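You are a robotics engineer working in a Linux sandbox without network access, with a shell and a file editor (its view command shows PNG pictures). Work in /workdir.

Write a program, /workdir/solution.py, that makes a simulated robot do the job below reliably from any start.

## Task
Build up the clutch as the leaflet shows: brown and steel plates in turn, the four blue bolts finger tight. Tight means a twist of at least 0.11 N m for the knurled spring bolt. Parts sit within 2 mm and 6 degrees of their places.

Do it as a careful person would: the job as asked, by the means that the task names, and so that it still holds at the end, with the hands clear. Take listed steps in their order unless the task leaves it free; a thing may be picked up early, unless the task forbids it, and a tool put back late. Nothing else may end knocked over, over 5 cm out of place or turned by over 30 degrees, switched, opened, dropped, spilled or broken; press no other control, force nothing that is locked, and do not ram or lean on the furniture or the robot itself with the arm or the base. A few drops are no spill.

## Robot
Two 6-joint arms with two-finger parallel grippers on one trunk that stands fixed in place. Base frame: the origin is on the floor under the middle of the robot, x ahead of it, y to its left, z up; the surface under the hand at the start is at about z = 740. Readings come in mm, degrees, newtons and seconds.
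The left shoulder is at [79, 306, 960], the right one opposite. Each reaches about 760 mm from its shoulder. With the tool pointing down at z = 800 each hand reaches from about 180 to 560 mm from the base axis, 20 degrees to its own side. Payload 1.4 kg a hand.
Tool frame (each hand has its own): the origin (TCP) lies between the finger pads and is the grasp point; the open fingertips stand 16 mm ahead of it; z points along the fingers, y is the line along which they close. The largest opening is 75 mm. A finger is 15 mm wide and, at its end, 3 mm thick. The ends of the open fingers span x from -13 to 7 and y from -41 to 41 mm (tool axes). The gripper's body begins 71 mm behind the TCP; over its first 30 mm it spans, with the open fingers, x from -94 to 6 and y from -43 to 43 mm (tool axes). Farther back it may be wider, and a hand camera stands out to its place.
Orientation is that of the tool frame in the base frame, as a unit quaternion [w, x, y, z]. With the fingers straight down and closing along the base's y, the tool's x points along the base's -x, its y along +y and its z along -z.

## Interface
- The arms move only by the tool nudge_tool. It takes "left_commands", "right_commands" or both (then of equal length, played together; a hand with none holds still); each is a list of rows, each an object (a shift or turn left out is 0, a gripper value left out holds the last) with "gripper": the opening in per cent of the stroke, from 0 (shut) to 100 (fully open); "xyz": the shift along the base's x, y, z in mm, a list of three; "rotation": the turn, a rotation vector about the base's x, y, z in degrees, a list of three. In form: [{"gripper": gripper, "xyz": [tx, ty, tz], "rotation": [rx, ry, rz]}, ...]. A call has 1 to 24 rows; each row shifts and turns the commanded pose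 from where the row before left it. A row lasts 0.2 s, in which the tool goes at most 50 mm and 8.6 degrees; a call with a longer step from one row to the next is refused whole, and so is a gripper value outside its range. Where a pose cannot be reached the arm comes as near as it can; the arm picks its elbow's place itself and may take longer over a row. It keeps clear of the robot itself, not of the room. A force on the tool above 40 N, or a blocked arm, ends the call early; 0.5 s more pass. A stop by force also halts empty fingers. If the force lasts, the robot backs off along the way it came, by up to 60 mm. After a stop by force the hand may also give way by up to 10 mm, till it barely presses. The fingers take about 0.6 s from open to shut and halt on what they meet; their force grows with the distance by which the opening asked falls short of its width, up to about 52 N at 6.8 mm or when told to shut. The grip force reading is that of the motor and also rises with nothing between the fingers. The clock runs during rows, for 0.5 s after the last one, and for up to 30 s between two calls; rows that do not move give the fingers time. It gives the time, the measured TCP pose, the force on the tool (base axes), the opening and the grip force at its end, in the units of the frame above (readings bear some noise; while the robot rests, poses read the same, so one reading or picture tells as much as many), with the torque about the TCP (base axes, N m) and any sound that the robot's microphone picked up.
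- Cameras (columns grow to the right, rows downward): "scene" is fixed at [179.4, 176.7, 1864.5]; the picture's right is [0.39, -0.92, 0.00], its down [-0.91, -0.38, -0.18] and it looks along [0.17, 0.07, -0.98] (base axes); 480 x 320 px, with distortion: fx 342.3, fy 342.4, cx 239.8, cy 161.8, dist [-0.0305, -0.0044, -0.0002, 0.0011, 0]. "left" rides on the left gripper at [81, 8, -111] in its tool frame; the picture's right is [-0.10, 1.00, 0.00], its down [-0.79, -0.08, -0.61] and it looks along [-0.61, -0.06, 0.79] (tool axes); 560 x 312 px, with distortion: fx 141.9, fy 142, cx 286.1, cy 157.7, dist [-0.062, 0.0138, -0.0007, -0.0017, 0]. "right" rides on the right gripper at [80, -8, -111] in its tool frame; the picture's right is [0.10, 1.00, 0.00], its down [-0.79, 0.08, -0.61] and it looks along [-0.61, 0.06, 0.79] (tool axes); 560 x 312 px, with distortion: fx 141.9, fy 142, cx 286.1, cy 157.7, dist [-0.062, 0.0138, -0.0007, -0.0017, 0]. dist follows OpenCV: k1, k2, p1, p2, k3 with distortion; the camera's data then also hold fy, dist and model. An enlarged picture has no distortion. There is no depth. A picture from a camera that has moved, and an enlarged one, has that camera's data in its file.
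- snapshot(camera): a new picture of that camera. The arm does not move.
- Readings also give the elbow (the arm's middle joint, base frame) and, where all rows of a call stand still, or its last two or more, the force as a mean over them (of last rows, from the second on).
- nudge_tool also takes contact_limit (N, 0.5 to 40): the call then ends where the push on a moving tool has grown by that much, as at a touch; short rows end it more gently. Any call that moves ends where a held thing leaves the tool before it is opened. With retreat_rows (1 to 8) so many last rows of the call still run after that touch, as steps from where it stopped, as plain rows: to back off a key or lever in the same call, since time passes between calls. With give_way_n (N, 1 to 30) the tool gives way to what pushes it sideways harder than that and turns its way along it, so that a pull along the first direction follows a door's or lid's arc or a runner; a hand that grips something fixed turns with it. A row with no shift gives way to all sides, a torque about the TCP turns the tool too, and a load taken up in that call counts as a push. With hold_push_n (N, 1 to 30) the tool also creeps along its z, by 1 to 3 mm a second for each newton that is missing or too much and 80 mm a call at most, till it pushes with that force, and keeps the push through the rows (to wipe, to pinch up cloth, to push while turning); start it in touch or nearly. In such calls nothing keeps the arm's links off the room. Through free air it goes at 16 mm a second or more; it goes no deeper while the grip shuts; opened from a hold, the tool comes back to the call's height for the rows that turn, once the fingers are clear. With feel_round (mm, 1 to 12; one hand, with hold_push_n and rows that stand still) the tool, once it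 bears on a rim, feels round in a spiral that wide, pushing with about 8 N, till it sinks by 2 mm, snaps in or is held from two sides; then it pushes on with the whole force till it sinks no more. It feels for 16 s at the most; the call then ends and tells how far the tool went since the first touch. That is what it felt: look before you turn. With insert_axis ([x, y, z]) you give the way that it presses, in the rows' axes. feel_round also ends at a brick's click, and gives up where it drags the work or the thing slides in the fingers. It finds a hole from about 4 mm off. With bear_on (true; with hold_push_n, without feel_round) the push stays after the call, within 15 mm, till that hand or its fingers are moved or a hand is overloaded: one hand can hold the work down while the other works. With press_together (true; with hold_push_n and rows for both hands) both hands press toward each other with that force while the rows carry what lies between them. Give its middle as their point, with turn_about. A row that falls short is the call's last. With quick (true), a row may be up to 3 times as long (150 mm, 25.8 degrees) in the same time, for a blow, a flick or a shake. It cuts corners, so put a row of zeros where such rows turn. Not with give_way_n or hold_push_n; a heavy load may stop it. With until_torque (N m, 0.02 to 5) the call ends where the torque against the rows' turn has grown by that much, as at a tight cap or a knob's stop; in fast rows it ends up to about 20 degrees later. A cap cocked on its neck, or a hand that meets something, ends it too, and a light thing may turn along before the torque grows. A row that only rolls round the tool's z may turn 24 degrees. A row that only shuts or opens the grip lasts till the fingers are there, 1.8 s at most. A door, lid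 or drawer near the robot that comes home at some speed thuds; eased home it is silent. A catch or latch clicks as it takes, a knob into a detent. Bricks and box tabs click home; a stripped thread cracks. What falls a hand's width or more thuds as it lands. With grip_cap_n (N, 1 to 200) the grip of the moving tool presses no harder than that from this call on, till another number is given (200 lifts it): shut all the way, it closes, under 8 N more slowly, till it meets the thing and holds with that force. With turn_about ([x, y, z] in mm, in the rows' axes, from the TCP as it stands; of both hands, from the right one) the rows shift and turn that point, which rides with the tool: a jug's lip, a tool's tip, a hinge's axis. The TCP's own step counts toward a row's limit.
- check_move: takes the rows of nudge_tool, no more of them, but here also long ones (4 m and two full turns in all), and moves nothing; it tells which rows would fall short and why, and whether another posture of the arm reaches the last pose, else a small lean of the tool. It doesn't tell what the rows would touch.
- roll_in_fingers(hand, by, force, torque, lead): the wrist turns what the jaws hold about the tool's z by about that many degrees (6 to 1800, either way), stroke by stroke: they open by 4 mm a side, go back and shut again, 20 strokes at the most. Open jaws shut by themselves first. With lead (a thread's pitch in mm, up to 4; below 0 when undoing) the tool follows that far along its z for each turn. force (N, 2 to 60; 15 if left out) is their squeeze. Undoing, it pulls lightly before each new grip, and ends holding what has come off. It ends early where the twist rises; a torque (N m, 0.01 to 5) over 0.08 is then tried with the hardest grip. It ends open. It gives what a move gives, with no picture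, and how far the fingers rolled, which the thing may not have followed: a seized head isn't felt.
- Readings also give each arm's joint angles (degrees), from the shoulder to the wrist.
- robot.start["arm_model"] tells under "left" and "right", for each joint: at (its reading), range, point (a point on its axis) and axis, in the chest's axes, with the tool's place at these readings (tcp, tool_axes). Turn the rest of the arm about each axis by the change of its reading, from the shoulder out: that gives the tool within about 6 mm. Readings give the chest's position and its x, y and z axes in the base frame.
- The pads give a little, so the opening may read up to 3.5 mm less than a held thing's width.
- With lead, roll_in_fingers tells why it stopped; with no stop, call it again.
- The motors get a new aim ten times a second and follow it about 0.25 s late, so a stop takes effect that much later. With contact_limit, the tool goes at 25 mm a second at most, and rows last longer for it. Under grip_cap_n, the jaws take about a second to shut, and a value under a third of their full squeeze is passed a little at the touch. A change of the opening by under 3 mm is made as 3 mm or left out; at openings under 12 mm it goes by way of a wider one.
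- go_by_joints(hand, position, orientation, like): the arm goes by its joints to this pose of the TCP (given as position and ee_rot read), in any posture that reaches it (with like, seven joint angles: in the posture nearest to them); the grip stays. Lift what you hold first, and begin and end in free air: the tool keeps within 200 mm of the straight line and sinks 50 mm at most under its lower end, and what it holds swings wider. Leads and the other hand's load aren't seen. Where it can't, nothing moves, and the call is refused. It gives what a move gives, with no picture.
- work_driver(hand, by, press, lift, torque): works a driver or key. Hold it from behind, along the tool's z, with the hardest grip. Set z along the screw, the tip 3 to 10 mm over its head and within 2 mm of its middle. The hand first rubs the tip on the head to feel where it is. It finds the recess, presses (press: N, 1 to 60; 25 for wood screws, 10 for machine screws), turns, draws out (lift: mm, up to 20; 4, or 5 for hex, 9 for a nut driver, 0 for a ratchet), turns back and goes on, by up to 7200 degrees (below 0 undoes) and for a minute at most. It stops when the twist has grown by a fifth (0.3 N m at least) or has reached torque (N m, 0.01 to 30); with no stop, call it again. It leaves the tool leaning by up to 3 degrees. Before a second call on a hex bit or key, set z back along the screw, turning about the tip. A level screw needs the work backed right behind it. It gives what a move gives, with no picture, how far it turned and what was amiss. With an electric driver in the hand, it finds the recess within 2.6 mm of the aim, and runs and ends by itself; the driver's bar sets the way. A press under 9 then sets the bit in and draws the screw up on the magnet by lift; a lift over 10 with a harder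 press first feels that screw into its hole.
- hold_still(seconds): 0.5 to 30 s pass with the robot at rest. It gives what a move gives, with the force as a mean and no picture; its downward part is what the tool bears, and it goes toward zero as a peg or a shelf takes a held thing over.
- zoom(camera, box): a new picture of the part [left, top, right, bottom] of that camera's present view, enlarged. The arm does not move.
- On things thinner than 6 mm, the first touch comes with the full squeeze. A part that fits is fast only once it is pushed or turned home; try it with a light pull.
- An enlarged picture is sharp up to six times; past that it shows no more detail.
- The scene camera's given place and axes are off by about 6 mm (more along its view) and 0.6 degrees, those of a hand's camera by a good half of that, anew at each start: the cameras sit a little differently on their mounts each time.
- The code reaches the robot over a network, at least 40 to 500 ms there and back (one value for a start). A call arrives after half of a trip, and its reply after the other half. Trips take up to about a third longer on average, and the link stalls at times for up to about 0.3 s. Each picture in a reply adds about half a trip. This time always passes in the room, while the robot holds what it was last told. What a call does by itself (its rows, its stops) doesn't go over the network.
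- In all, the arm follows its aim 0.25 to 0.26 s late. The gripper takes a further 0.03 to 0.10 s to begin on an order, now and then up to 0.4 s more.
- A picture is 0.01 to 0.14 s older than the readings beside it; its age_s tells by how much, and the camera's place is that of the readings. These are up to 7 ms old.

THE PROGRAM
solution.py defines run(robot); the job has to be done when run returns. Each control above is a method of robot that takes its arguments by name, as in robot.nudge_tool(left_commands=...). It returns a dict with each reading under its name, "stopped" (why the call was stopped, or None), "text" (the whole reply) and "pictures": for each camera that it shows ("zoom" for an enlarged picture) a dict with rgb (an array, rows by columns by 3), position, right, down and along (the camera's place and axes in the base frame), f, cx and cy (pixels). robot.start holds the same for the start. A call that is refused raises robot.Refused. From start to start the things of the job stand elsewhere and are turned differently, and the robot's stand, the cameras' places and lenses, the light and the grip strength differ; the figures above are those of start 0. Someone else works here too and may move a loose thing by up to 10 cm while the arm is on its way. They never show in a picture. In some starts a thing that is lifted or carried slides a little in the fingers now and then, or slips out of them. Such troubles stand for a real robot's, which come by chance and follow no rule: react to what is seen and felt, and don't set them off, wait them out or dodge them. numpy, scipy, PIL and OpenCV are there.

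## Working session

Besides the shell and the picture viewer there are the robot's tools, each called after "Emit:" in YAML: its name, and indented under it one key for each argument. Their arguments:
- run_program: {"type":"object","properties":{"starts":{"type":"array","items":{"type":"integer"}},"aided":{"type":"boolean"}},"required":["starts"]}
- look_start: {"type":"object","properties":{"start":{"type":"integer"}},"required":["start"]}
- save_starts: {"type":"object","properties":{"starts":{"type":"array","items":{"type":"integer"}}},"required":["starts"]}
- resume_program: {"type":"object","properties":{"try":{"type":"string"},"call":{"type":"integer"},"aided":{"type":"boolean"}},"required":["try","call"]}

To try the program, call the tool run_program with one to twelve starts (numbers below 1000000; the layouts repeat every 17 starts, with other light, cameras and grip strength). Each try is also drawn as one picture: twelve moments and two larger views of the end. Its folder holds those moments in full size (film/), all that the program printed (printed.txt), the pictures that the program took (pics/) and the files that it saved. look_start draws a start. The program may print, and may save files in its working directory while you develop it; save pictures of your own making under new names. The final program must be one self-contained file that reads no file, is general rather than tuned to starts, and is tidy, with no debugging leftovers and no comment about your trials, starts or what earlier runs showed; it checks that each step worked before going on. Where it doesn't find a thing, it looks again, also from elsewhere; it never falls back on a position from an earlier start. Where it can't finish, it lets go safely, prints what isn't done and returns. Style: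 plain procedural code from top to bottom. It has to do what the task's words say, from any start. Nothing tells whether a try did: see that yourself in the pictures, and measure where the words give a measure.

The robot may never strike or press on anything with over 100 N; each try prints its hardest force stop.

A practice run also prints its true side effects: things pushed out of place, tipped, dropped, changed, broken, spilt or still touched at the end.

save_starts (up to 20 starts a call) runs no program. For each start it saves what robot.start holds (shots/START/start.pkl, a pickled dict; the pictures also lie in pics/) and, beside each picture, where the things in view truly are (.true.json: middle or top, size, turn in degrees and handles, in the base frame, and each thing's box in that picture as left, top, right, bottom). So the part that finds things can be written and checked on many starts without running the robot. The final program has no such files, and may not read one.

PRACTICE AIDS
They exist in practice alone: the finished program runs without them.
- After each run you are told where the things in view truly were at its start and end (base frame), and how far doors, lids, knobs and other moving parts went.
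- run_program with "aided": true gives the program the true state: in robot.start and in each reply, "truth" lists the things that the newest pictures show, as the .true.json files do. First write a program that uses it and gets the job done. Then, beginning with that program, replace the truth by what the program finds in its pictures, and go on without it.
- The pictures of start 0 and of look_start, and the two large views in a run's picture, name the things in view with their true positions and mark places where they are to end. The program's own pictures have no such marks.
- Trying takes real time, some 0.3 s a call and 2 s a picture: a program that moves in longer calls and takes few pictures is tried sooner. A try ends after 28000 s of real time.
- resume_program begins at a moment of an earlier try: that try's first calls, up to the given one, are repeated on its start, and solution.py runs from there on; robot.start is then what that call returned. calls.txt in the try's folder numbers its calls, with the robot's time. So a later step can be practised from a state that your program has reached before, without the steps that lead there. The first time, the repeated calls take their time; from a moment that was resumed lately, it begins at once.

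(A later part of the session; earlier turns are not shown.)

Emit:
run_program:
  starts: [860,866,853,879,871,881,877,867,868,874,876,882]
  aided: true

```text
start 860: the program crashed; ended at 954 s after 605 calls; force stops 0; side effects: cl bolt0 is still touched; picture: runs/042_start860/film.png
truly, at the start (base frame, mm): clutch basket on its stand middle [507.0, 105.0, 773.0], turned -93.0 degrees; brown friction plate middle [495.0, 510.0, 752.0], turned -76.0 degrees; steel drive plate middle [461.0, -105.0, 752.0], turned -92.0 degrees; brown friction plate middle [473.0, 358.0, 752.0], turned -76.0 degrees; steel drive plate middle [307.0, -100.0, 752.0], turned -92.0 degrees; brown friction plate middle [342.0, 532.0, 752.0], turned -76.0 degrees; steel drive plate middle [302.0, -254.0, 752.0], turned -92.0 degrees; brown friction plate middle [320.0, 380.0, 752.0], turned -76.0 degrees; clutch push rod middle [264.0, 198.0, 762.0], turned -90.0 degrees; clutch pusher middle [264.0, 146.0, 754.0], turned -90.0 degrees; needle thrust bearing middle [264.0, 94.0, 752.0], turned -90.0 degrees; thrust washer middle [264.0, 42.0, 752.0], turned -90.0 degrees; red pressure plate middle [469.0, -257.0, 761.0], turned -178.0 degrees; clutch spring middle [397.0, 87.0, 755.0], turned -179.0 degrees; clutch spring middle [345.0, 185.0, 759.0], turned 84.0 degrees; clutch spring middle [352.0, 94.0, 759.0], turned -90.0 degrees
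truly, at the end (base frame, mm): clutch basket on its stand middle [507.0, 105.0, 773.0], turned -93.0 degrees; brown friction plate middle [507.0, 105.0, 781.0], turned -138.0 degrees; steel drive plate middle [506.0, 105.0, 783.0], turned -93.0 degrees; brown friction plate middle [507.0, 105.0, 785.0], turned -93.0 degrees; brown friction plate middle [507.0, 105.0, 776.0], turned -138.0 degrees; brown friction plate middle [507.0, 105.0, 771.0], turned -138.0 degrees; red pressure plate middle [508.0, 105.0, 792.0], turned -93.0 degrees; clutch spring middle [490.0, 125.0, 792.0], turned -168.0 degrees; clutch spring middle [528.0, 123.0, 792.0], turned 125.0 degrees; clutch spring middle [488.0, 87.0, 792.0], turned -73.0 degrees; clutch spring middle [525.0, 85.0, 792.0], turned -74.0 degrees; knurled spring bolt middle [527.0, 123.0, 810.0], turned -39.0 degrees; knurled spring bolt middle [308.0, 146.0, 757.0], turned -90.0 degrees; knurled spring bolt middle [308.0, 94.0, 757.0], turned -90.0 degrees; knurled spring bolt middle [308.0, 42.0, 757.0], turned -90.0 degrees; clutch leaflet middle [754.0, 104.0, 873.0], turned -102.0 degrees
Traceback (most recent call last):
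  File "solution.py", line 2524, in run
    raise SystemError('partial test, ended on purpose')
SystemError: partial test, ended on purpose

start 866: the program crashed; ended at 1126 s after 633 calls; force stops 0; side effects: none; picture: runs/042_start866/film.png
truly, at the start (base frame, mm): clutch basket on its stand middle [639.0, 27.0, 773.0], turned -86.0 degrees; brown friction plate middle [662.0, 422.0, 752.0], turned -69.0 degrees; steel drive plate middle [627.0, -203.0, 752.0], turned -90.0 degrees; brown friction plate middle [659.0, 268.0, 752.0], turned -69.0 degrees; steel drive plate middle [473.0, -203.0, 752.0], turned -90.0 degrees; brown friction plate middle [508.0, 425.0, 752.0], turned -69.0 degrees; steel drive plate middle [473.0, -357.0, 752.0], turned -90.0 degrees; brown friction plate middle [505.0, 271.0, 752.0], turned -69.0 degrees; clutch pusher middle [423.0, 45.0, 754.0], turned -92.0 degrees; needle thrust bearing middle [421.0, -7.0, 752.0], turned -92.0 degrees; thrust washer middle [420.0, -59.0, 752.0], turned -92.0 degrees; red pressure plate middle [627.0, -357.0, 761.0], turned -90.0 degrees; clutch spring middle [512.0, 94.0, 759.0], turned -92.0 degrees; clutch spring middle [675.0, -89.0, 755.0], turned -126.0 degrees; clutch spring middle [521.0, 2.0, 759.0], turned 32.0 degrees; clutch spring middle [508.0, -62.0, 759.0], turned -92.0 degrees
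truly, at the end (base frame, mm): clutch basket on its stand middle [639.0, 27.0, 773.0], turned -86.0 degrees; brown friction plate middle [640.0, 27.0, 781.0], turned -132.0 degrees; brown friction plate middle [639.0, 26.0, 776.0], turned -86.0 degrees; brown friction plate middle [640.0, 27.0, 785.0], turned -131.0 degrees; brown friction plate middle [639.0, 27.0, 771.0], turned -86.0 degrees; red pressure plate middle [640.0, 27.0, 792.0], turned 3.0 degrees; clutch spring middle [658.0, 47.0, 792.0], turned -94.0 degrees; clutch spring middle [424.0, 43.0, 759.0], turned -98.0 degrees; clutch spring middle [621.0, 7.0, 792.0], turned 45.0 degrees; clutch spring middle [619.0, 45.0, 792.0], turned -78.0 degrees; knurled spring bolt middle [468.0, 95.0, 757.0], turned -92.0 degrees; knurled spring bolt middle [467.0, 43.0, 757.0], turned -92.0 degrees; knurled spring bolt middle [466.0, -9.0, 757.0], turned -92.0 degrees; knurled spring bolt middle [464.0, -61.0, 757.0], turned -92.0 degrees; clutch spring tray middle [466.0, 17.0, 749.0], turned -92.0 degrees; steel plate tray middle [550.0, -280.0, 745.0], turned -90.0 degrees
Traceback (most recent call last):
  File "solution.py", line 2524, in run
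    raise SystemError('partial test, ended on purpose')
SystemError: partial test, ended on purpose

start 853: the program crashed; ended at 1074 s after 597 calls; force stops 0; side effects: none; picture: runs/042_start853/film.png
truly, at the start (base frame, mm): clutch basket on its stand middle [502.0, 132.0, 773.0], turned -97.0 degrees; brown friction plate middle [480.0, 503.0, 752.0], turned -65.0 degrees; steel drive plate middle [477.0, -103.0, 752.0], turned -90.0 degrees; brown friction plate middle [488.0, 349.0, 752.0], turned -65.0 degrees; steel drive plate middle [323.0, -103.0, 752.0], turned -90.0 degrees; brown friction plate middle [327.0, 496.0, 752.0], turned -65.0 degrees; steel drive plate middle [323.0, -257.0, 752.0], turned -90.0 degrees; brown friction plate middle [334.0, 342.0, 752.0], turned -65.0 degrees; clutch push rod middle [273.0, 202.0, 762.0], turned -95.0 degrees; clutch pusher middle [269.0, 150.0, 754.0], turned -95.0 degrees; needle thrust bearing middle [264.0, 98.0, 752.0], turned -95.0 degrees; thrust washer middle [260.0, 47.0, 752.0], turned -95.0 degrees; red pressure plate middle [477.0, -257.0, 761.0], turned -90.0 degrees; clutch spring middle [361.0, 195.0, 759.0], turned -95.0 degrees; clutch spring middle [356.0, 143.0, 759.0], turned -95.0 degrees; clutch spring middle [352.0, 91.0, 759.0], turned -95.0 degrees
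truly, at the end (base frame, mm): clutch basket on its stand middle [502.0, 132.0, 773.0], turned -97.0 degrees; brown friction plate middle [502.0, 132.0, 785.0], turned -98.0 degrees; red pressure plate middle [502.0, 133.0, 792.0], turned -7.0 degrees; clutch spring middle [485.0, 154.0, 792.0], turned -87.0 degrees; clutch spring middle [518.0, 112.0, 792.0], turned 37.0 degrees; knurled spring bolt middle [318.0, 198.0, 757.0], turned -98.0 degrees; knurled spring bolt middle [313.0, 146.0, 757.0], turned -95.0 degrees; knurled spring bolt middle [308.0, 95.0, 757.0], turned -95.0 degrees; knurled spring bolt middle [304.0, 43.0, 757.0], turned -95.0 degrees; clutch spring tray middle [311.0, 120.0, 749.0], turned -95.0 degrees; friction plate tray middle [407.0, 423.0, 745.0], turned -87.0 degrees; steel plate tray middle [400.0, -180.0, 745.0], turned -90.0 degrees; clutch leaflet middle [719.0, 104.0, 873.0], turned -92.0 degrees
bolt: the bolt slipped out of the fingers
Traceback (most recent call last):
  File "solution.py", line 2524, in run
    raise SystemError('partial test, ended on purpose')
SystemError: partial test, ended on purpose

start 879: the program crashed; ended at 941 s after 577 calls; force stops 0; side effects: none; picture: runs/042_start879/film.png
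truly, at the start (base frame, mm): clutch basket on its stand middle [501.0, 97.0, 773.0], turned -75.0 degrees; brown friction plate middle [480.0, 509.0, 752.0], turned -63.0 degrees; steel drive plate middle [477.0, -103.0, 752.0], turned -90.0 degrees; brown friction plate middle [491.0, 355.0, 752.0], turned -63.0 degrees; steel drive plate middle [323.0, -103.0, 752.0], turned -90.0 degrees; brown friction plate middle [326.0, 498.0, 752.0], turned -63.0 degrees; steel drive plate middle [323.0, -257.0, 752.0], turned -90.0 degrees; brown friction plate middle [337.0, 344.0, 752.0], turned -63.0 degrees; clutch push rod middle [269.0, 188.0, 762.0], turned -90.0 degrees; clutch pusher middle [269.0, 136.0, 754.0], turned -90.0 degrees; needle thrust bearing middle [270.0, 84.0, 752.0], turned -90.0 degrees; thrust washer middle [270.0, 32.0, 752.0], turned -90.0 degrees; red pressure plate middle [477.0, -257.0, 761.0], turned -90.0 degrees; clutch spring middle [357.0, 188.0, 759.0], turned -90.0 degrees; clutch spring middle [357.0, 136.0, 759.0], turned -90.0 degrees; clutch spring middle [420.0, 222.0, 755.0], turned -133.0 degrees
truly, at the end (base frame, mm): clutch basket on its stand middle [501.0, 97.0, 773.0], turned -75.0 degrees; brown friction plate middle [501.0, 96.0, 781.0], turned -120.0 degrees; brown friction plate middle [501.0, 96.0, 776.0], turned -76.0 degrees; brown friction plate middle [501.0, 97.0, 785.0], turned -120.0 degrees; brown friction plate middle [501.0, 96.0, 771.0], turned -76.0 degrees; clutch pusher middle [500.0, 97.0, 787.0], turned -54.0 degrees; red pressure plate middle [500.0, 96.0, 792.0], turned 15.0 degrees; clutch spring middle [514.0, 120.0, 792.0], turned -110.0 degrees; clutch spring middle [486.0, 73.0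, 792.0], turned -81.0 degrees; clutch spring middle [524.0, 83.0, 792.0], turned -144.0 degrees; clutch spring middle [477.0, 110.0, 792.0], turned -68.0 degrees; knurled spring bolt middle [515.0, 120.0, 809.0], turned -83.0 degrees; knurled spring bolt middle [314.0, 135.0, 757.0], turned -89.0 degrees; knurled spring bolt middle [314.0, 84.0, 757.0], turned -89.0 degrees; knurled spring bolt middle [314.0, 31.0, 757.0], turned -89.0 degrees; clutch spring tray middle [313.0, 109.0, 749.0], turned -89.0 degrees
Traceback (most recent call last):
  File "solution.py", line 2524, in run
    raise SystemError('partial test, ended on purpose')
SystemError: partial test, ended on purpose

start 871: the program crashed; ended at 999 s after 780 calls; force stops 0; side effects: none; picture: runs/042_start871/film.png
truly, at the start (base frame, mm): clutch basket on its stand middle [669.0, 135.0, 773.0], turned 176.0 degrees; brown friction plate middle [625.0, 502.0, 752.0], turned -64.0 degrees; steel drive plate middle [616.0, -105.0, 752.0], turned -91.0 degrees; brown friction plate middle [633.0, 348.0, 752.0], turned -64.0 degrees; steel drive plate middle [462.0, -102.0, 752.0], turned -91.0 degrees; brown friction plate middle [471.0, 493.0, 752.0], turned -64.0 degrees; steel drive plate middle [459.0, -256.0, 752.0], turned -91.0 degrees; brown friction plate middle [480.0, 339.0, 752.0], turned -64.0 degrees; clutch pusher middle [404.0, 150.0, 754.0], turned -92.0 degrees; needle thrust bearing middle [403.0, 98.0, 752.0], turned -92.0 degrees; thrust washer middle [401.0, 46.0, 752.0], turned -92.0 degrees; red pressure plate middle [644.0, -257.0, 761.0], turned -114.0 degrees; clutch spring middle [624.0, 16.0, 755.0], turned -146.0 degrees; clutch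 spring middle [497.0, 198.0, 759.0], turned 24.0 degrees; clutch spring middle [540.0, 28.0, 755.0], turned 0.0 degrees; clutch spring middle [552.0, 116.0, 755.0], turned 41.0 degrees
truly, at the end (base frame, mm): clutch basket on its stand middle [669.0, 135.0, 773.0], turned 176.0 degrees; brown friction plate middle [669.0, 135.0, 781.0], turned -94.0 degrees; steel drive plate middle [669.0, 136.0, 783.0], turned -65.0 degrees; brown friction plate middle [668.0, 135.0, 776.0], turned -94.0 degrees; brown friction plate middle [669.0, 136.0, 785.0], turned -94.0 degrees; brown friction plate middle [669.0, 135.0, 771.0], turned -94.0 degrees; clutch pusher middle [669.0, 136.0, 787.0], turned -102.0 degrees; needle thrust bearing middle [669.0, 136.0, 787.0], turned -101.0 degrees; thrust washer middle [669.0, 136.0, 789.0], turned -94.0 degrees; red pressure plate middle [459.0, -90.0, 766.0], turned -133.0 degrees; clutch spring middle [624.0, 16.0, 755.0], turned -146.0 degrees; clutch spring middle [497.0, 198.0, 759.0], turned 24.0 degrees; clutch spring middle [540.0, 28.0, 755.0], turned 0.0 degrees; clutch spring middle [552.0, 116.0, 755.0], turned 41.0 degrees; knurled spring bolt middle [450.0, 200.0, 757.0], turned -92.0 degrees; knurled spring bolt middle [449.0, 148.0, 757.0], turned -92.0 degrees
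pressure plate: the pressure plate is not where it was seen
pressure plate: the pressure plate is not where it was seen
pressure plate: the pressure plate is not where it was seen
pressure plate: the pressure plate is not where it was seen
pressure plate: the pressure plate is not where it was seen
pressure plate: the pressure plate is not where it was seen
pressure plate: the pressure plate is not where it was seen
pressure plate: the pressure plate is not where it was seen
pressure plate: the pressure plate is not where it was seen
pressure plate: the pressure plate is not where it was seen
pressure plate: the pressure plate is not where it was seen
Not built in: pressure plate, spring, spring, spring, spring, bolt, bolt, bolt, bolt
Traceback (most recent call last):
  File "solution.py", line 2524, in run
    raise SystemError('partial test, ended on purpose')
SystemError: partial test, ended on purpose

start 881: the program crashed; ended at 1093 s after 601 calls; force stops 0; side effects: cl spring3 is still touched; picture: runs/042_start881/film.png
truly, at the start (base frame, mm): clutch basket on its stand middle [564.0, 12.0, 773.0], turned 90.0 degrees; brown friction plate middle [548.0, 413.0, 752.0], turned -67.0 degrees; steel drive plate middle [527.0, -203.0, 752.0], turned -90.0 degrees; brown friction plate middle [550.0, 259.0, 752.0], turned -67.0 degrees; steel drive plate middle [373.0, -203.0, 752.0], turned -90.0 degrees; brown friction plate middle [394.0, 411.0, 752.0], turned -67.0 degrees; steel drive plate middle [373.0, -357.0, 752.0], turned -90.0 degrees; brown friction plate middle [396.0, 257.0, 752.0], turned -67.0 degrees; clutch push rod middle [310.0, 103.0, 762.0], turned -94.0 degrees; clutch pusher middle [306.0, 51.0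, 754.0], turned -94.0 degrees; needle thrust bearing middle [303.0, -1.0, 752.0], turned -94.0 degrees; thrust washer middle [300.0, -53.0, 752.0], turned -94.0 degrees; red pressure plate middle [570.0, -350.0, 761.0], turned -17.0 degrees; clutch spring middle [397.0, 97.0, 759.0], turned -94.0 degrees; clutch spring middle [394.0, 46.0, 759.0], turned -94.0 degrees; clutch spring middle [443.0, 54.0, 755.0], turned -91.0 degrees
truly, at the end (base frame, mm): clutch basket on its stand middle [564.0, 12.0, 773.0], turned 90.0 degrees; brown friction plate middle [564.0, 12.0, 781.0], turned -135.0 degrees; brown friction plate middle [565.0, 12.0, 785.0], turned -90.0 degrees; brown friction plate middle [565.0, 12.0, 776.0], turned -135.0 degrees; brown friction plate middle [565.0, 12.0, 771.0], turned -90.0 degrees; red pressure plate middle [564.0, 13.0, 792.0], turned 89.0 degrees; clutch spring middle [583.0, 32.0, 792.0], turned -73.0 degrees; clutch spring middle [545.0, -6.0, 792.0], turned -89.0 degrees; clutch spring middle [545.0, 32.0, 792.0], turned -91.0 degrees; clutch spring middle [583.0, -7.0, 810.0], turned -15.0 degrees; knurled spring bolt middle [354.0, 100.0, 757.0], turned -94.0 degrees; knurled spring bolt middle [351.0, 48.0, 757.0], turned -94.0 degrees; knurled spring bolt middle [347.0, -4.0, 757.0], turned -94.0 degrees; knurled spring bolt middle [344.0, -56.0, 757.0], turned -94.0 degrees; clutch leaflet middle [794.0, 16.0, 873.0], turned -85.0 degrees; clutch spring tray middle [349.0, 22.0, 749.0], turned -94.0 degrees
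Traceback (most recent call last):
  File "solution.py", line 2524, in run
    raise SystemError('partial test, ended on purpose')
SystemError: partial test, ended on purpose

start 877: the program crashed; ended at 1024 s after 621 calls; force stops 0; side effects: cl bolt0 is still touched; picture: runs/042_start877/film.png
truly, at the start (base frame, mm): clutch basket on its stand middle [507.0, 105.0, 773.0], turned -93.0 degrees; brown friction plate middle [495.0, 510.0, 752.0], turned -76.0 degrees; steel drive plate middle [461.0, -105.0, 752.0], turned -92.0 degrees; brown friction plate middle [473.0, 358.0, 752.0], turned -76.0 degrees; steel drive plate middle [307.0, -100.0, 752.0], turned -92.0 degrees; brown friction plate middle [342.0, 532.0, 752.0], turned -76.0 degrees; steel drive plate middle [302.0, -254.0, 752.0], turned -92.0 degrees; brown friction plate middle [320.0, 380.0, 752.0], turned -76.0 degrees; clutch push rod middle [264.0, 198.0, 762.0], turned -90.0 degrees; clutch pusher middle [264.0, 146.0, 754.0], turned -90.0 degrees; needle thrust bearing middle [264.0, 94.0, 752.0], turned -90.0 degrees; thrust washer middle [264.0, 42.0, 752.0], turned -90.0 degrees; red pressure plate middle [469.0, -258.0, 761.0], turned -178.0 degrees; clutch spring middle [397.0, 87.0, 755.0], turned -179.0 degrees; clutch spring middle [345.0, 185.0, 759.0], turned 84.0 degrees; clutch spring middle [352.0, 94.0, 759.0], turned -90.0 degrees
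truly, at the end (base frame, mm): clutch basket on its stand middle [507.0, 105.0, 773.0], turned -93.0 degrees; brown friction plate middle [507.0, 105.0, 781.0], turned -138.0 degrees; brown friction plate middle [507.0, 105.0, 785.0], turned -93.0 degrees; brown friction plate middle [507.0, 105.0, 776.0], turned -138.0 degrees; brown friction plate middle [507.0, 105.0, 771.0], turned -138.0 degrees; red pressure plate middle [508.0, 106.0, 792.0], turned -93.0 degrees; clutch spring middle [490.0, 126.0, 792.0], turned -170.0 degrees; clutch spring middle [528.0, 124.0, 792.0], turned 86.0 degrees; clutch spring middle [487.0, 87.0, 792.0], turned -83.0 degrees; clutch spring middle [526.0, 85.0, 792.0], turned -73.0 degrees; knurled spring bolt middle [527.0, 123.0, 809.0], turned -83.0 degrees; knurled spring bolt middle [308.0, 146.0, 757.0], turned -90.0 degrees; knurled spring bolt middle [308.0, 94.0, 757.0], turned -90.0 degrees; knurled spring bolt middle [308.0, 42.0, 757.0], turned -90.0 degrees; clutch leaflet middle [754.0, 104.0, 873.0], turned -102.0 degrees; clutch spring tray middle [308.0, 120.0, 749.0], turned -90.0 degrees
pusher: the pusher is lost from sight
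Traceback (most recent call last):
  File "solution.py", line 2524, in run
    raise SystemError('partial test, ended on purpose')
SystemError: partial test, ended on purpose

start 867: the program crashed; ended at 1297 s after 558 calls; force stops 0; side effects: none; picture: runs/042_start867/film.png
truly, at the start (base frame, mm): clutch basket on its stand middle [499.0, 292.0, 773.0], turned -92.0 degrees; brown friction plate middle [468.0, 674.0, 752.0], turned -68.0 degrees; steel drive plate middle [477.0, 47.0, 752.0], turned -90.0 degrees; brown friction plate middle [467.0, 520.0, 752.0], turned -68.0 degrees; steel drive plate middle [323.0, 47.0, 752.0], turned -90.0 degrees; brown friction plate middle [314.0, 675.0, 752.0], turned -68.0 degrees; steel drive plate middle [323.0, -107.0, 752.0], turned -90.0 degrees; brown friction plate middle [313.0, 521.0, 752.0], turned -68.0 degrees; clutch push rod middle [271.0, 372.0, 762.0], turned -97.0 degrees; clutch pusher middle [264.0, 321.0, 754.0], turned -97.0 degrees; needle thrust bearing middle [258.0, 269.0, 752.0], turned -97.0 degrees; thrust washer middle [251.0, 217.0, 752.0], turned -97.0 degrees; red pressure plate middle [477.0, -107.0, 761.0], turned -90.0 degrees; clutch spring middle [358.0, 361.0, 759.0], turned -97.0 degrees; clutch spring middle [352.0, 310.0, 759.0], turned -97.0 degrees; clutch spring middle [345.0, 258.0, 759.0], turned -97.0 degrees
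truly, at the end (base frame, mm): clutch basket on its stand middle [499.0, 292.0, 773.0], turned -92.0 degrees; brown friction plate middle [468.0, 674.0, 752.0], turned -68.0 degrees; steel drive plate middle [477.0, 47.0, 752.0], turned -90.0 degrees; brown friction plate middle [467.0, 520.0, 752.0], turned -68.0 degrees; steel drive plate middle [323.0, 47.0, 752.0], turned -90.0 degrees; brown friction plate middle [314.0, 675.0, 752.0], turned -68.0 degrees; steel drive plate middle [323.0, -107.0, 752.0], turned -90.0 degrees; brown friction plate middle [313.0, 521.0, 752.0], turned -68.0 degrees; needle thrust bearing middle [258.0, 269.0, 752.0], turned -97.0 degrees; thrust washer middle [252.0, 218.0, 752.0], turned -97.0 degrees; red pressure plate middle [477.0, -107.0, 761.0], turned -90.0 degrees; clutch spring middle [339.0, 206.0, 759.0], turned -97.0 degrees; knurled spring bolt middle [517.0, 272.0, 806.0], turned -116.0 degrees; knurled spring bolt middle [480.0, 311.0, 806.0], turned -98.0 degrees; knurled spring bolt middle [518.0, 310.0, 806.0], turned -79.0 degrees; knurled spring bolt middle [479.0, 273.0, 806.0], turned -80.0 degrees
bolt: tight, with twists of 0.42 and 0.37 N m
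bolt: tight, with twists of 0.33 and 0.28 N m
bolt: tight, with twists of 0.33 and 0.31 N m
bolt: tight, with twists of 0.33 and 0.37 N m
Traceback (most recent call last):
  File "solution.py", line 2524, in run
    raise SystemError('partial test, ended on purpose')
SystemError: partial test, ended on purpose

start 868: the program crashed; ended at 1375 s after 550 calls; force stops 0; side effects: none; picture: runs/042_start868/film.png
truly, at the start (base frame, mm): clutch basket on its stand middle [501.0, 162.0, 773.0], turned -91.0 degrees; brown friction plate middle [491.0, 566.0, 752.0], turned -70.0 degrees; steel drive plate middle [477.0, -53.0, 752.0], turned -90.0 degrees; brown friction plate middle [485.0, 412.0, 752.0], turned -70.0 degrees; steel drive plate middle [323.0, -53.0, 752.0], turned -90.0 degrees; brown friction plate middle [337.0, 572.0, 752.0], turned -70.0 degrees; steel drive plate middle [323.0, -207.0, 752.0], turned -90.0 degrees; brown friction plate middle [331.0, 418.0, 752.0], turned -70.0 degrees; clutch push rod middle [256.0, 269.0, 762.0], turned -90.0 degrees; clutch pusher middle [256.0, 217.0, 754.0], turned -90.0 degrees; needle thrust bearing middle [256.0, 165.0, 752.0], turned -90.0 degrees; thrust washer middle [256.0, 113.0, 752.0], turned -90.0 degrees; red pressure plate middle [455.0, -188.0, 761.0], turned 89.0 degrees; clutch spring middle [344.0, 269.0, 759.0], turned -90.0 degrees; clutch spring middle [344.0, 217.0, 759.0], turned -90.0 degrees; clutch spring middle [344.0, 181.0, 759.0], turned 113.0 degrees
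truly, at the end (base frame, mm): clutch basket on its stand middle [501.0, 162.0, 773.0], turned -91.0 degrees; brown friction plate middle [491.0, 566.0, 752.0], turned -70.0 degrees; steel drive plate middle [477.0, -53.0, 752.0], turned -90.0 degrees; brown friction plate middle [485.0, 412.0, 752.0], turned -70.0 degrees; steel drive plate middle [323.0, -53.0, 752.0], turned -90.0 degrees; brown friction plate middle [337.0, 572.0, 752.0], turned -70.0 degrees; steel drive plate middle [323.0, -207.0, 752.0], turned -90.0 degrees; brown friction plate middle [331.0, 418.0, 752.0], turned -70.0 degrees; clutch pusher middle [256.0, 217.0, 754.0], turned -90.0 degrees; needle thrust bearing middle [256.0, 165.0, 752.0], turned -90.0 degrees; thrust washer middle [256.0, 113.0, 752.0], turned -90.0 degrees; red pressure plate middle [455.0, -188.0, 761.0], turned 89.0 degrees; clutch spring middle [343.0, 269.0, 759.0], turned -90.0 degrees; clutch spring middle [344.0, 217.0, 759.0], turned -90.0 degrees; clutch spring middle [344.0, 181.0, 759.0], turned 113.0 degrees; clutch spring middle [344.0, 113.0, 759.0], turned -90.0 degrees
bolt: tight, with twists of 0.34 and 0.25 N m
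bolt: tight, with twists of 0.35 and 0.32 N m
bolt: tight, with twists of 0.40 and 0.30 N m
bolt: tight, with twists of 0.26 and 0.25 N m
Traceback (most recent call last):
  File "solution.py", line 2524, in run
    raise SystemError('partial test, ended on purpose')
SystemError: partial test, ended on purpose

start 874: the program crashed; ended at 1358 s after 531 calls; force stops 0; side effects: none; picture: runs/042_start874/film.png
truly, at the start (base frame, mm): clutch basket on its stand middle [548.0, 131.0, 773.0], turned -82.0 degrees; brown friction plate middle [512.0, 496.0, 752.0], turned -70.0 degrees; steel drive plate middle [527.0, -103.0, 752.0], turned -90.0 degrees; brown friction plate middle [506.0, 342.0, 752.0], turned -70.0 degrees; steel drive plate middle [373.0, -103.0, 752.0], turned -90.0 degrees; brown friction plate middle [358.0, 502.0, 752.0], turned -70.0 degrees; steel drive plate middle [373.0, -257.0, 752.0], turned -90.0 degrees; brown friction plate middle [352.0, 349.0, 752.0], turned -70.0 degrees; clutch push rod middle [319.0, 197.0, 762.0], turned -89.0 degrees; clutch pusher middle [320.0, 145.0, 754.0], turned -89.0 degrees; needle thrust bearing middle [321.0, 93.0, 752.0], turned -89.0 degrees; thrust washer middle [322.0, 41.0, 752.0], turned -89.0 degrees; red pressure plate middle [517.0, -244.0, 761.0], turned 14.0 degrees; clutch spring middle [407.0, 200.0, 759.0], turned -89.0 degrees; clutch spring middle [408.0, 148.0, 759.0], turned -89.0 degrees; clutch spring middle [399.0, 75.0, 759.0], turned 157.0 degrees
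truly, at the end (base frame, mm): clutch basket on its stand middle [548.0, 131.0, 773.0], turned -82.0 degrees; brown friction plate middle [512.0, 496.0, 752.0], turned -70.0 degrees; steel drive plate middle [527.0, -103.0, 752.0], turned -90.0 degrees; brown friction plate middle [506.0, 342.0, 752.0], turned -70.0 degrees; steel drive plate middle [373.0, -103.0, 752.0], turned -90.0 degrees; brown friction plate middle [358.0, 502.0, 752.0], turned -70.0 degrees; steel drive plate middle [373.0, -257.0, 752.0], turned -90.0 degrees; brown friction plate middle [352.0, 349.0, 752.0], turned -70.0 degrees; clutch pusher middle [320.0, 145.0, 754.0], turned -89.0 degrees; needle thrust bearing middle [322.0, 93.0, 752.0], turned -89.0 degrees; thrust washer middle [323.0, 41.0, 752.0], turned -89.0 degrees; red pressure plate middle [517.0, -244.0, 761.0], turned 14.0 degrees; clutch spring middle [408.0, 148.0, 759.0], turned -89.0 degrees; clutch spring middle [399.0, 75.0, 759.0], turned 157.0 degrees; clutch spring middle [411.0, 44.0, 759.0], turned -89.0 degrees; knurled spring bolt middle [564.0, 153.0, 806.0], turned -86.0 degrees
bolt: tight, with twists of 0.33 and 0.28 N m
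bolt: tight, with twists of 0.26 and 0.29 N m
bolt: tight, with twists of 0.20 and 0.59 N m
Traceback (most recent call last):
  File "solution.py", line 2524, in run
    raise SystemError('partial test, ended on purpose')
SystemError: partial test, ended on purpose

start 876: the program crashed; ended at 1422 s after 538 calls; force stops 0; side effects: none; picture: runs/042_start876/film.png
truly, at the start (base frame, mm): clutch basket on its stand middle [586.0, 148.0, 773.0], turned -82.0 degrees; brown friction plate middle [596.0, 555.0, 752.0], turned -74.0 degrees; steel drive plate middle [577.0, -53.0, 752.0], turned -90.0 degrees; brown friction plate middle [579.0, 402.0, 752.0], turned -74.0 degrees; steel drive plate middle [423.0, -53.0, 752.0], turned -90.0 degrees; brown friction plate middle [443.0, 573.0, 752.0], turned -74.0 degrees; steel drive plate middle [423.0, -207.0, 752.0], turned -90.0 degrees; brown friction plate middle [426.0, 419.0, 752.0], turned -74.0 degrees; clutch push rod middle [364.0, 248.0, 762.0], turned -90.0 degrees; clutch pusher middle [364.0, 196.0, 754.0], turned -90.0 degrees; needle thrust bearing middle [364.0, 144.0, 752.0], turned -90.0 degrees; thrust washer middle [364.0, 92.0, 752.0], turned -90.0 degrees; red pressure plate middle [595.0, -208.0, 761.0], turned 146.0 degrees; clutch spring middle [452.0, 248.0, 759.0], turned -90.0 degrees; clutch spring middle [571.0, 271.0, 755.0], turned -175.0 degrees; clutch spring middle [452.0, 144.0, 759.0], turned -90.0 degrees
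truly, at the end (base frame, mm): clutch basket on its stand middle [584.0, 149.0, 773.0], turned -83.0 degrees; brown friction plate middle [596.0, 555.0, 752.0], turned -74.0 degrees; steel drive plate middle [577.0, -53.0, 752.0], turned -90.0 degrees; brown friction plate middle [579.0, 402.0, 752.0], turned -74.0 degrees; steel drive plate middle [423.0, -53.0, 752.0], turned -90.0 degrees; brown friction plate middle [443.0, 573.0, 752.0], turned -74.0 degrees; steel drive plate middle [423.0, -207.0, 752.0], turned -90.0 degrees; brown friction plate middle [426.0, 419.0, 752.0], turned -74.0 degrees; clutch pusher middle [364.0, 196.0, 754.0], turned -90.0 degrees; needle thrust bearing middle [364.0, 144.0, 752.0], turned -90.0 degrees; thrust washer middle [364.0, 92.0, 752.0], turned -90.0 degrees; red pressure plate middle [595.0, -208.0, 761.0], turned 146.0 degrees; clutch spring middle [452.0, 248.0, 759.0], turned -90.0 degrees; clutch spring middle [571.0, 271.0, 755.0], turned -175.0 degrees; clutch spring middle [465.0, 99.0, 759.0], turned -63.0 degrees; knurled spring bolt middle [601.0, 170.0, 806.0], turned -83.0 degrees
bolt: tight, with twists of 0.30 and 0.24 N m
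bolt: tight, with twists of 0.34 and 0.35 N m
bolt: tight, with twists of 0.26 and 0.25 N m
Traceback (most recent call last):
  File "solution.py", line 2524, in run
    raise SystemError('partial test, ended on purpose')
SystemError: partial test, ended on purpose

start 882: the program crashed; ended at 1437 s after 542 calls; force stops 0; side effects: none; picture: runs/042_start882/film.png
truly, at the start (base frame, mm): clutch basket on its stand middle [598.0, 157.0, 773.0], turned -88.0 degrees; brown friction plate middle [581.0, 523.0, 752.0], turned -65.0 degrees; steel drive plate middle [577.0, -103.0, 752.0], turned -90.0 degrees; brown friction plate middle [587.0, 369.0, 752.0], turned -65.0 degrees; steel drive plate middle [423.0, -103.0, 752.0], turned -90.0 degrees; brown friction plate middle [428.0, 517.0, 752.0], turned -65.0 degrees; steel drive plate middle [423.0, -257.0, 752.0], turned -90.0 degrees; brown friction plate middle [433.0, 363.0, 752.0], turned -65.0 degrees; clutch push rod middle [353.0, 203.0, 762.0], turned -94.0 degrees; clutch pusher middle [350.0, 151.0, 754.0], turned -94.0 degrees; needle thrust bearing middle [346.0, 99.0, 752.0], turned -94.0 degrees; thrust washer middle [343.0, 47.0, 752.0], turned -94.0 degrees; red pressure plate middle [596.0, -258.0, 761.0], turned -5.0 degrees; clutch spring middle [441.0, 196.0, 759.0], turned -94.0 degrees; clutch spring middle [438.0, 145.0, 759.0], turned -94.0 degrees; clutch spring middle [434.0, 93.0, 759.0], turned -94.0 degrees
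truly, at the end (base frame, mm): clutch basket on its stand middle [598.0, 157.0, 773.0], turned -88.0 degrees; brown friction plate middle [581.0, 523.0, 752.0], turned -65.0 degrees; steel drive plate middle [577.0, -103.0, 752.0], turned -90.0 degrees; brown friction plate middle [587.0, 369.0, 752.0], turned -65.0 degrees; steel drive plate middle [423.0, -103.0, 752.0], turned -90.0 degrees; brown friction plate middle [428.0, 517.0, 752.0], turned -65.0 degrees; steel drive plate middle [423.0, -257.0, 752.0], turned -90.0 degrees; brown friction plate middle [433.0, 363.0, 752.0], turned -65.0 degrees; clutch pusher middle [350.0, 150.0, 754.0], turned -94.0 degrees; needle thrust bearing middle [346.0, 98.0, 752.0], turned -94.0 degrees; thrust washer middle [343.0, 47.0, 752.0], turned -94.0 degrees; red pressure plate middle [596.0, -258.0, 761.0], turned -5.0 degrees; clutch spring middle [441.0, 196.0, 759.0], turned -94.0 degrees; clutch spring middle [438.0, 144.0, 759.0], turned -94.0 degrees; clutch spring middle [434.0, 92.0, 759.0], turned -94.0 degrees; clutch spring middle [443.0, 23.0, 759.0], turned -137.0 degrees
bolt: tight, with twists of 0.24 and 0.29 N m
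bolt: tight, with twists of 0.28 and 0.37 N m
bolt: tight, with twists of 0.33 and 0.34 N m
Traceback (most recent call last):
  File "solution.py", line 2524, in run
    raise SystemError('partial test, ended on purpose')
SystemError: partial test, ended on purpose
```

```bash
cd /workdir && cp old/solution_E.py solution.py && for d in runs/042_start*; do echo "== $d: done $(grep -c ' DONE ' $d/log.txt) last: $(grep ' DONE ' $d/log.txt | tail -1) | $(tail -1 $d/log.txt | cut -c1-60)"; grep -E "TROUBLE|STOP|CRASH|Traceback|BOLTS FIRST" $d/log.txt | cut -c1-200; done
```

```text
== runs/042_start853: done 16 last: [1022 c570] DONE 16 spring real 2181 cpu 152 | [1072 c597] LIMIT
[1043 c581] STOP stopped in row 6 (left hand): the held thing left the tool; the commanded pose is now the measured one [0.5, -0.5, -1.5] [-0.3, 0.0, 1.1]
[1043 c581] TROUBLE bolt RuntimeError the bolt slipped out of the fingers
== runs/042_start860: done 16 last: [ 826 c544] DONE 16 spring real 1843 cpu 153 | [ 953 c605] LIMIT
== runs/042_start866: done 15 last: [1016 c577] DONE 15 spring real 2084 cpu 139 | [1124 c633] LIMIT
== runs/042_start867: done 4 last: [1296 c558] DONE 4 bolt real 2158 cpu 87 | [1296 c558] LIMIT
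[   0 c0] BOLTS FIRST
== runs/042_start868: done 4 last: [1374 c550] DONE 4 bolt real 2229 cpu 97 | [1374 c550] LIMIT
[   0 c0] BOLTS FIRST
== runs/042_start871: done 11 last: [ 588 c378] DONE 11 washer real 1265 cpu 101 | [ 998 c780]    landmark green tray 0.96 -0.13
[ 656 c406] TROUBLE pressure plate RuntimeError the pressure plate is not where it was seen
[ 685 c441] TROUBLE pressure plate RuntimeError the pressure plate is not where it was seen
[ 719 c478] TROUBLE pressure plate RuntimeError the pressure plate is not where it was seen
[ 751 c515] TROUBLE pressure plate RuntimeError the pressure plate is not where it was seen
[ 786 c552] TROUBLE pressure plate RuntimeError the pressure plate is not where it was seen
[ 818 c589] TROUBLE pressure plate RuntimeError the pressure plate is not where it was seen
[ 852 c626] TROUBLE pressure plate RuntimeError the pressure plate is not where it was seen
[ 883 c661] TROUBLE pressure plate RuntimeError the pressure plate is not where it was seen
[ 916 c698] TROUBLE pressure plate RuntimeError the pressure plate is not where it was seen
[ 950 c735] TROUBLE pressure plate RuntimeError the pressure plate is not where it was seen
[ 983 c772] TROUBLE pressure plate RuntimeError the pressure plate is not where it was seen
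== runs/042_start874: done 3 last: [1026 c413] DONE 3 bolt real 1746 cpu 102 | [1357 c531] LIMIT
[   0 c0] BOLTS FIRST
== runs/042_start876: done 3 last: [1250 c469] DONE 3 bolt real 2016 cpu 98 | [1421 c538] LIMIT
[   0 c0] BOLTS FIRST
== runs/042_start877: done 16 last: [ 846 c542] DONE 16 spring real 1775 cpu 161 | [1023 c621] LIMIT
[ 419 c274] TROUBLE pusher RuntimeError the pusher is lost from sight
== runs/042_start879: done 16 last: [ 771 c509] DONE 16 spring real 1722 cpu 152 | [ 941 c577] LIMIT
== runs/042_start881: done 15 last: [1033 c568] DONE 15 spring real 2157 cpu 132 | [1092 c601] LIMIT
== runs/042_start882: done 3 last: [1244 c469] DONE 3 bolt real 1995 cpu 116 | [1437 c542] LIMIT
[   0 c0] BOLTS FIRST
```

```bash
cd /workdir; cmp solution.py old/solution_E.py && echo same_as_E; grep -nE "say\(|draw\(|SystemError|open\(" solution.py | head; wc -l solution.py; tail -40 runs/042_start871/log.txt | cut -c1-220
```

```text
same_as_E
2379:def withdraw(bot, errors):
2399:    withdraw(bot, errors)
2410 solution.py
[ 864 c629]    basket 0.98 ([1.21, 1.55, -1.37, 0.54, -0.23, 0.1], np.float64(1.0))
[ 864 c629]    landmark basket 1.37 0.1
[ 864 c630]    green tray 1.0 ([0.23, -0.35, 4.66, -0.62, -0.17, -0.12], np.float64(1.0))
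[ 864 c630]    landmark green tray 0.95 -0.12
[ 864 c658]   find scene {'pressure': (1, [0.95, 0.18])}
[ 864 c658] plan left pressure plate [672.0, 133.0, 806.0] w 23.8 head -41 lean 52 52 cost 3 70
[ 883 c661]   find left {'pressure': (0, [0.36, 0.29])}
[ 883 c661] TROUBLE pressure plate RuntimeError the pressure plate is not where it was seen
[ 898 c666]    basket 0.98 ([1.18, 1.54, -1.31, 0.54, -0.22, 0.09], np.float64(1.0))
[ 898 c666]    landmark basket 1.36 0.09
[ 898 c667]    green tray 1.0 ([0.2, -0.38, 4.88, -0.67, -0.2, -0.11], np.float64(1.0))
[ 898 c667]    landmark green tray 0.96 -0.11
[ 898 c695]   find scene {'pressure': (1, [0.95, 0.17])}
[ 898 c695] plan left pressure plate [672.0, 133.0, 806.0] w 23.8 head -41 lean 52 52 cost 3 70
[ 916 c698]   find left {'pressure': (0, [0.35, 0.33])}
[ 916 c698] TROUBLE pressure plate RuntimeError the pressure plate is not where it was seen
[ 930 c703]    basket 0.98 ([1.19, 1.54, -1.31, 0.54, -0.22, 0.1], np.float64(1.0))
[ 930 c703]    landmark basket 1.36 0.1
[ 930 c704]    green tray 1.0 ([0.23, -0.33, 4.66, -0.64, -0.12, -0.09], np.float64(1.0))
[ 930 c704]    landmark green tray 0.97 -0.09
[ 930 c732]   find scene {'pressure': (1, [0.95, 0.17])}
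[ 930 c732] plan left pressure plate [672.0, 133.0, 806.0] w 23.8 head -41 lean 52 52 cost 3 70
[ 950 c735]   find left {'pressure': (0, [0.36, 0.3])}
[ 950 c735] TROUBLE pressure plate RuntimeError the pressure plate is not where it was seen
[ 964 c740]    basket 0.98 ([1.19, 1.55, -1.32, 0.54, -0.22, 0.1], np.float64(1.0))
[ 964 c740]    landmark basket 1.36 0.1
[ 964 c741]    green tray 1.0 ([0.22, -0.3, 4.57, -0.62, -0.09, -0.11], np.float64(1.0))
[ 964 c741]    landmark green tray 0.96 -0.11
[ 964 c769]   find scene {'pressure': (1, [0.96, 0.17])}
[ 964 c769] plan left pressure plate [672.0, 133.0, 806.0] w 23.8 head -41 lean 52 52 cost 3 70
[ 983 c772]   find left {'pressure': (0, [0.35, 0.32])}
[ 983 c772] TROUBLE pressure plate RuntimeError the pressure plate is not where it was seen
[ 998 c777]    basket 0.98 ([1.2, 1.55, -1.33, 0.54, -0.23, 0.09], np.float64(1.0))
[ 998 c777]    landmark basket 1.37 0.09
[ 998 c778]    green tray 1.0 ([0.2, -0.36, 4.91, -0.65, -0.21, -0.1], np.float64(1.0))
[ 998 c778]    landmark green tray 0.98 -0.1
[ 998 c779]    basket 0.98 ([1.19, 1.54, -1.33, 0.54, -0.22, 0.1], np.float64(1.0))
[ 998 c779]    landmark basket 1.36 0.1
[ 998 c780]    green tray 1.0 ([0.22, -0.34, 4.68, -0.69, -0.24, -0.13], np.float64(1.0))
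[ 998 c780]    landmark green tray 0.96 -0.13
```

```bash
cd /workdir; grep -n "def whereabouts" -A45 src/ga_fallen.py; grep -n "mistaken" src/*.py; grep -n "not where it was seen" -B40 -A12 src/*.py | head -150
```

```text
158:def whereabouts(bot, name, troubles):
159-    """The next part of this kind and its place.  One that has left the fingers has to be found before any other."""
160-    if bot["loose"] is not None:
161-        return seek_fallen(bot, name, bot["loose"][None, :2], min(170 + 25 * troubles, 320))
162-    if survey_for(bot, name):
163-        return KINDS[name], bot["places"][name][0]
164-    last_seen = [T for other, T in bot["vacated"] + bot["mistaken"] if other == name][-2:]
165-    points = [T[:2, 3] for T in last_seen + bot["places"]["green tray"] + [locate(bot, "basket")]]
166-    return seek_fallen(bot, name, np.array(points), 200)
src/e_motion.py:35:           "shift": dict.fromkeys(pictures, np.eye(4)), "solids": list(BASKET_SOLIDS), "last shift": {}, "mistaken": [],
src/g_find.py:123:        ruled_out = any(apart(shift @ T, pose) < 14 for other, T in bot["mistaken"] if other == name)
src/g_find.py:144:    bot["mistaken"].append((part["name"], place))
src/ga_fallen.py:148:            doubt = 0.15 * sum(other == name and apart(T, place) < 14 for other, T in bot["mistaken"])
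src/ga_fallen.py:164:    last_seen = [T for other, T in bot["vacated"] + bot["mistaken"] if other == name][-2:]
src/h_handle.py-315-    moves = np.array([log6(pads @ exp6(0.01 * unit) @ inv(pads)) / 0.01 for unit in np.eye(6)]).T
src/h_handle.py-316-    loose = part["loose"]
src/h_handle.py-317-    spread = moves @ np.diag(np.array([loose, 0.3, loose, 3 * loose, part["pitch"], 3 * loose]) ** 2) @ moves.T
src/h_handle.py-318-    return np.linalg.inv(spread + np.diag([0, 0, 0.7 ** 2, 0, 0, 2.0 ** 2]))
src/h_handle.py-319-
src/h_handle.py-320-
src/h_handle.py-321-def check_held(bot, hand, view=None):
src/h_handle.py-322-    """Finds how the held part sits in the fingers.  Once that is known, a jump needs a clearly better fit."""
src/h_handle.py-323-    held, tool = bot["held"][hand], bot["pose"][hand]
src/h_handle.py-324-    shape, guess = held["part"]["bare"], tool @ held["pose"]
src/h_handle.py-325-    view = view or look(bot, hand, part_outline(held["part"], guess, 5))
src/h_handle.py-326-    view = {**view, "hidden": covering(bot, hand, with_held=False)}
src/h_handle.py-327-    starts = [(guess, (3,)), (guess, (9, 6))]
src/h_handle.py-328-    starts += [(T, (9, 6)) for _, T in shifted_poses(view, visible(view, shape, guess), guess, 25)]
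src/h_handle.py-329-    fits = [refit(view, shape, T, held["play"], tool @ held["taken"], reaches) for T, reaches in starts]
src/h_handle.py-330-    jumps = [np.linalg.norm((T - guess)[:3, 3]) > 1.2 or tilt_of(inv(guess) @ T) > 2 for T, _ in fits]
src/h_handle.py-331-    pose, share = fits[np.argmax([share - 0.12 * (jump and held["seen"]) for (_, share), jump in zip(fits, jumps)])]
src/h_handle.py-332-    draw(view, shape, pose, share, held["part"]["name"])
src/h_handle.py-333-    if share > held["part"]["sure"] - 0.32:
src/h_handle.py-334-        held["pose"], held["seen"] = inv(tool) @ pose, True
src/h_handle.py-335-    say('   held', share, log6(inv(held['taken']) @ held['pose']), bot['opening'][hand])
src/h_handle.py-336-
src/h_handle.py-337-
src/h_handle.py-338-def look_round(bot, hand, part, place):
src/h_handle.py-339-    """From over a place: the part as it lies there, its place, the things round it, and whether it lies level."""
src/h_handle.py-340-    name, small = part["name"], part["name"] in SMALL_PARTS
src/h_handle.py-341-    landmark = landmark_for(bot, place) if part["fallen"] else "green tray" if small else None
src/h_handle.py-342-    level = bool(landmark and see_landmark(bot, hand, landmark, 30))
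src/h_handle.py-343-    view = look(bot, hand, part_outline(part, bot["shift"][hand] @ place, 50 if small else 40))
src/h_handle.py-344-    spots, back, things = spots_round(middle_of(part, place), 56 if small else 48), inv(bot["shift"][hand]), []
src/h_handle.py-345-    if part["fallen"]:
src/h_handle.py-346-        rated = find_fallen(bot, hand, view, name, spots)
src/h_handle.py-347-        rated.sort(key=lambda entry: -entry[0] - 0.25 * same_attitude(name, entry[2], place))
src/h_handle.py-348-        found = [entry[1:] for entry in rated]
src/h_handle.py-349-    else:
src/h_handle.py-350-        names = SMALL_PARTS if small else [name]
src/h_handle.py-351-        things = [(other, back @ T) for other, T in find(bot, hand, view, names, spots, name)]
src/h_handle.py-352-        found = sorted([(part, T) for other, T in things if other == name], key=lambda entry: apart(entry[1], place))
src/h_handle.py-353-    if not found:
src/h_handle.py-354-        rule_out(bot, part, place)
src/h_handle.py:355:        raise RuntimeError(f"the {name} is not where it was seen")
src/h_handle.py-356-    part, seen = found[0]
src/h_handle.py-357-    say('found', name, log6(inv(place) @ seen), tilt_of(seen), len(things), level)
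src/h_handle.py-358-    taken = [T for _, T in things] + [place] * (not part["fallen"])
src/h_handle.py-359-    things += [(other, T) for other, T in noted_parts(bot)
src/h_handle.py-360-               if other in SMALL_PARTS and all(apart(T, pose) > 14 for pose in taken)]
src/h_handle.py-361-    level = level and tilt_of(seen) < (7 if part["fallen"] else 2.5)
src/h_handle.py-362-    return part, seen, [(other, T) for other, T in things if T is not seen], level
src/h_handle.py-363-
src/h_handle.py-364-
src/h_handle.py-365-def grip(bot, plan, things, level):
src/h_handle.py-366-    """From over the part: comes down round it and grips it.  Gives the way up."""
src/h_handle.py-367-    hand, part, site, planned = plan["hand"], plan["part"], plan["site"], plan["site"]["pose"]
```

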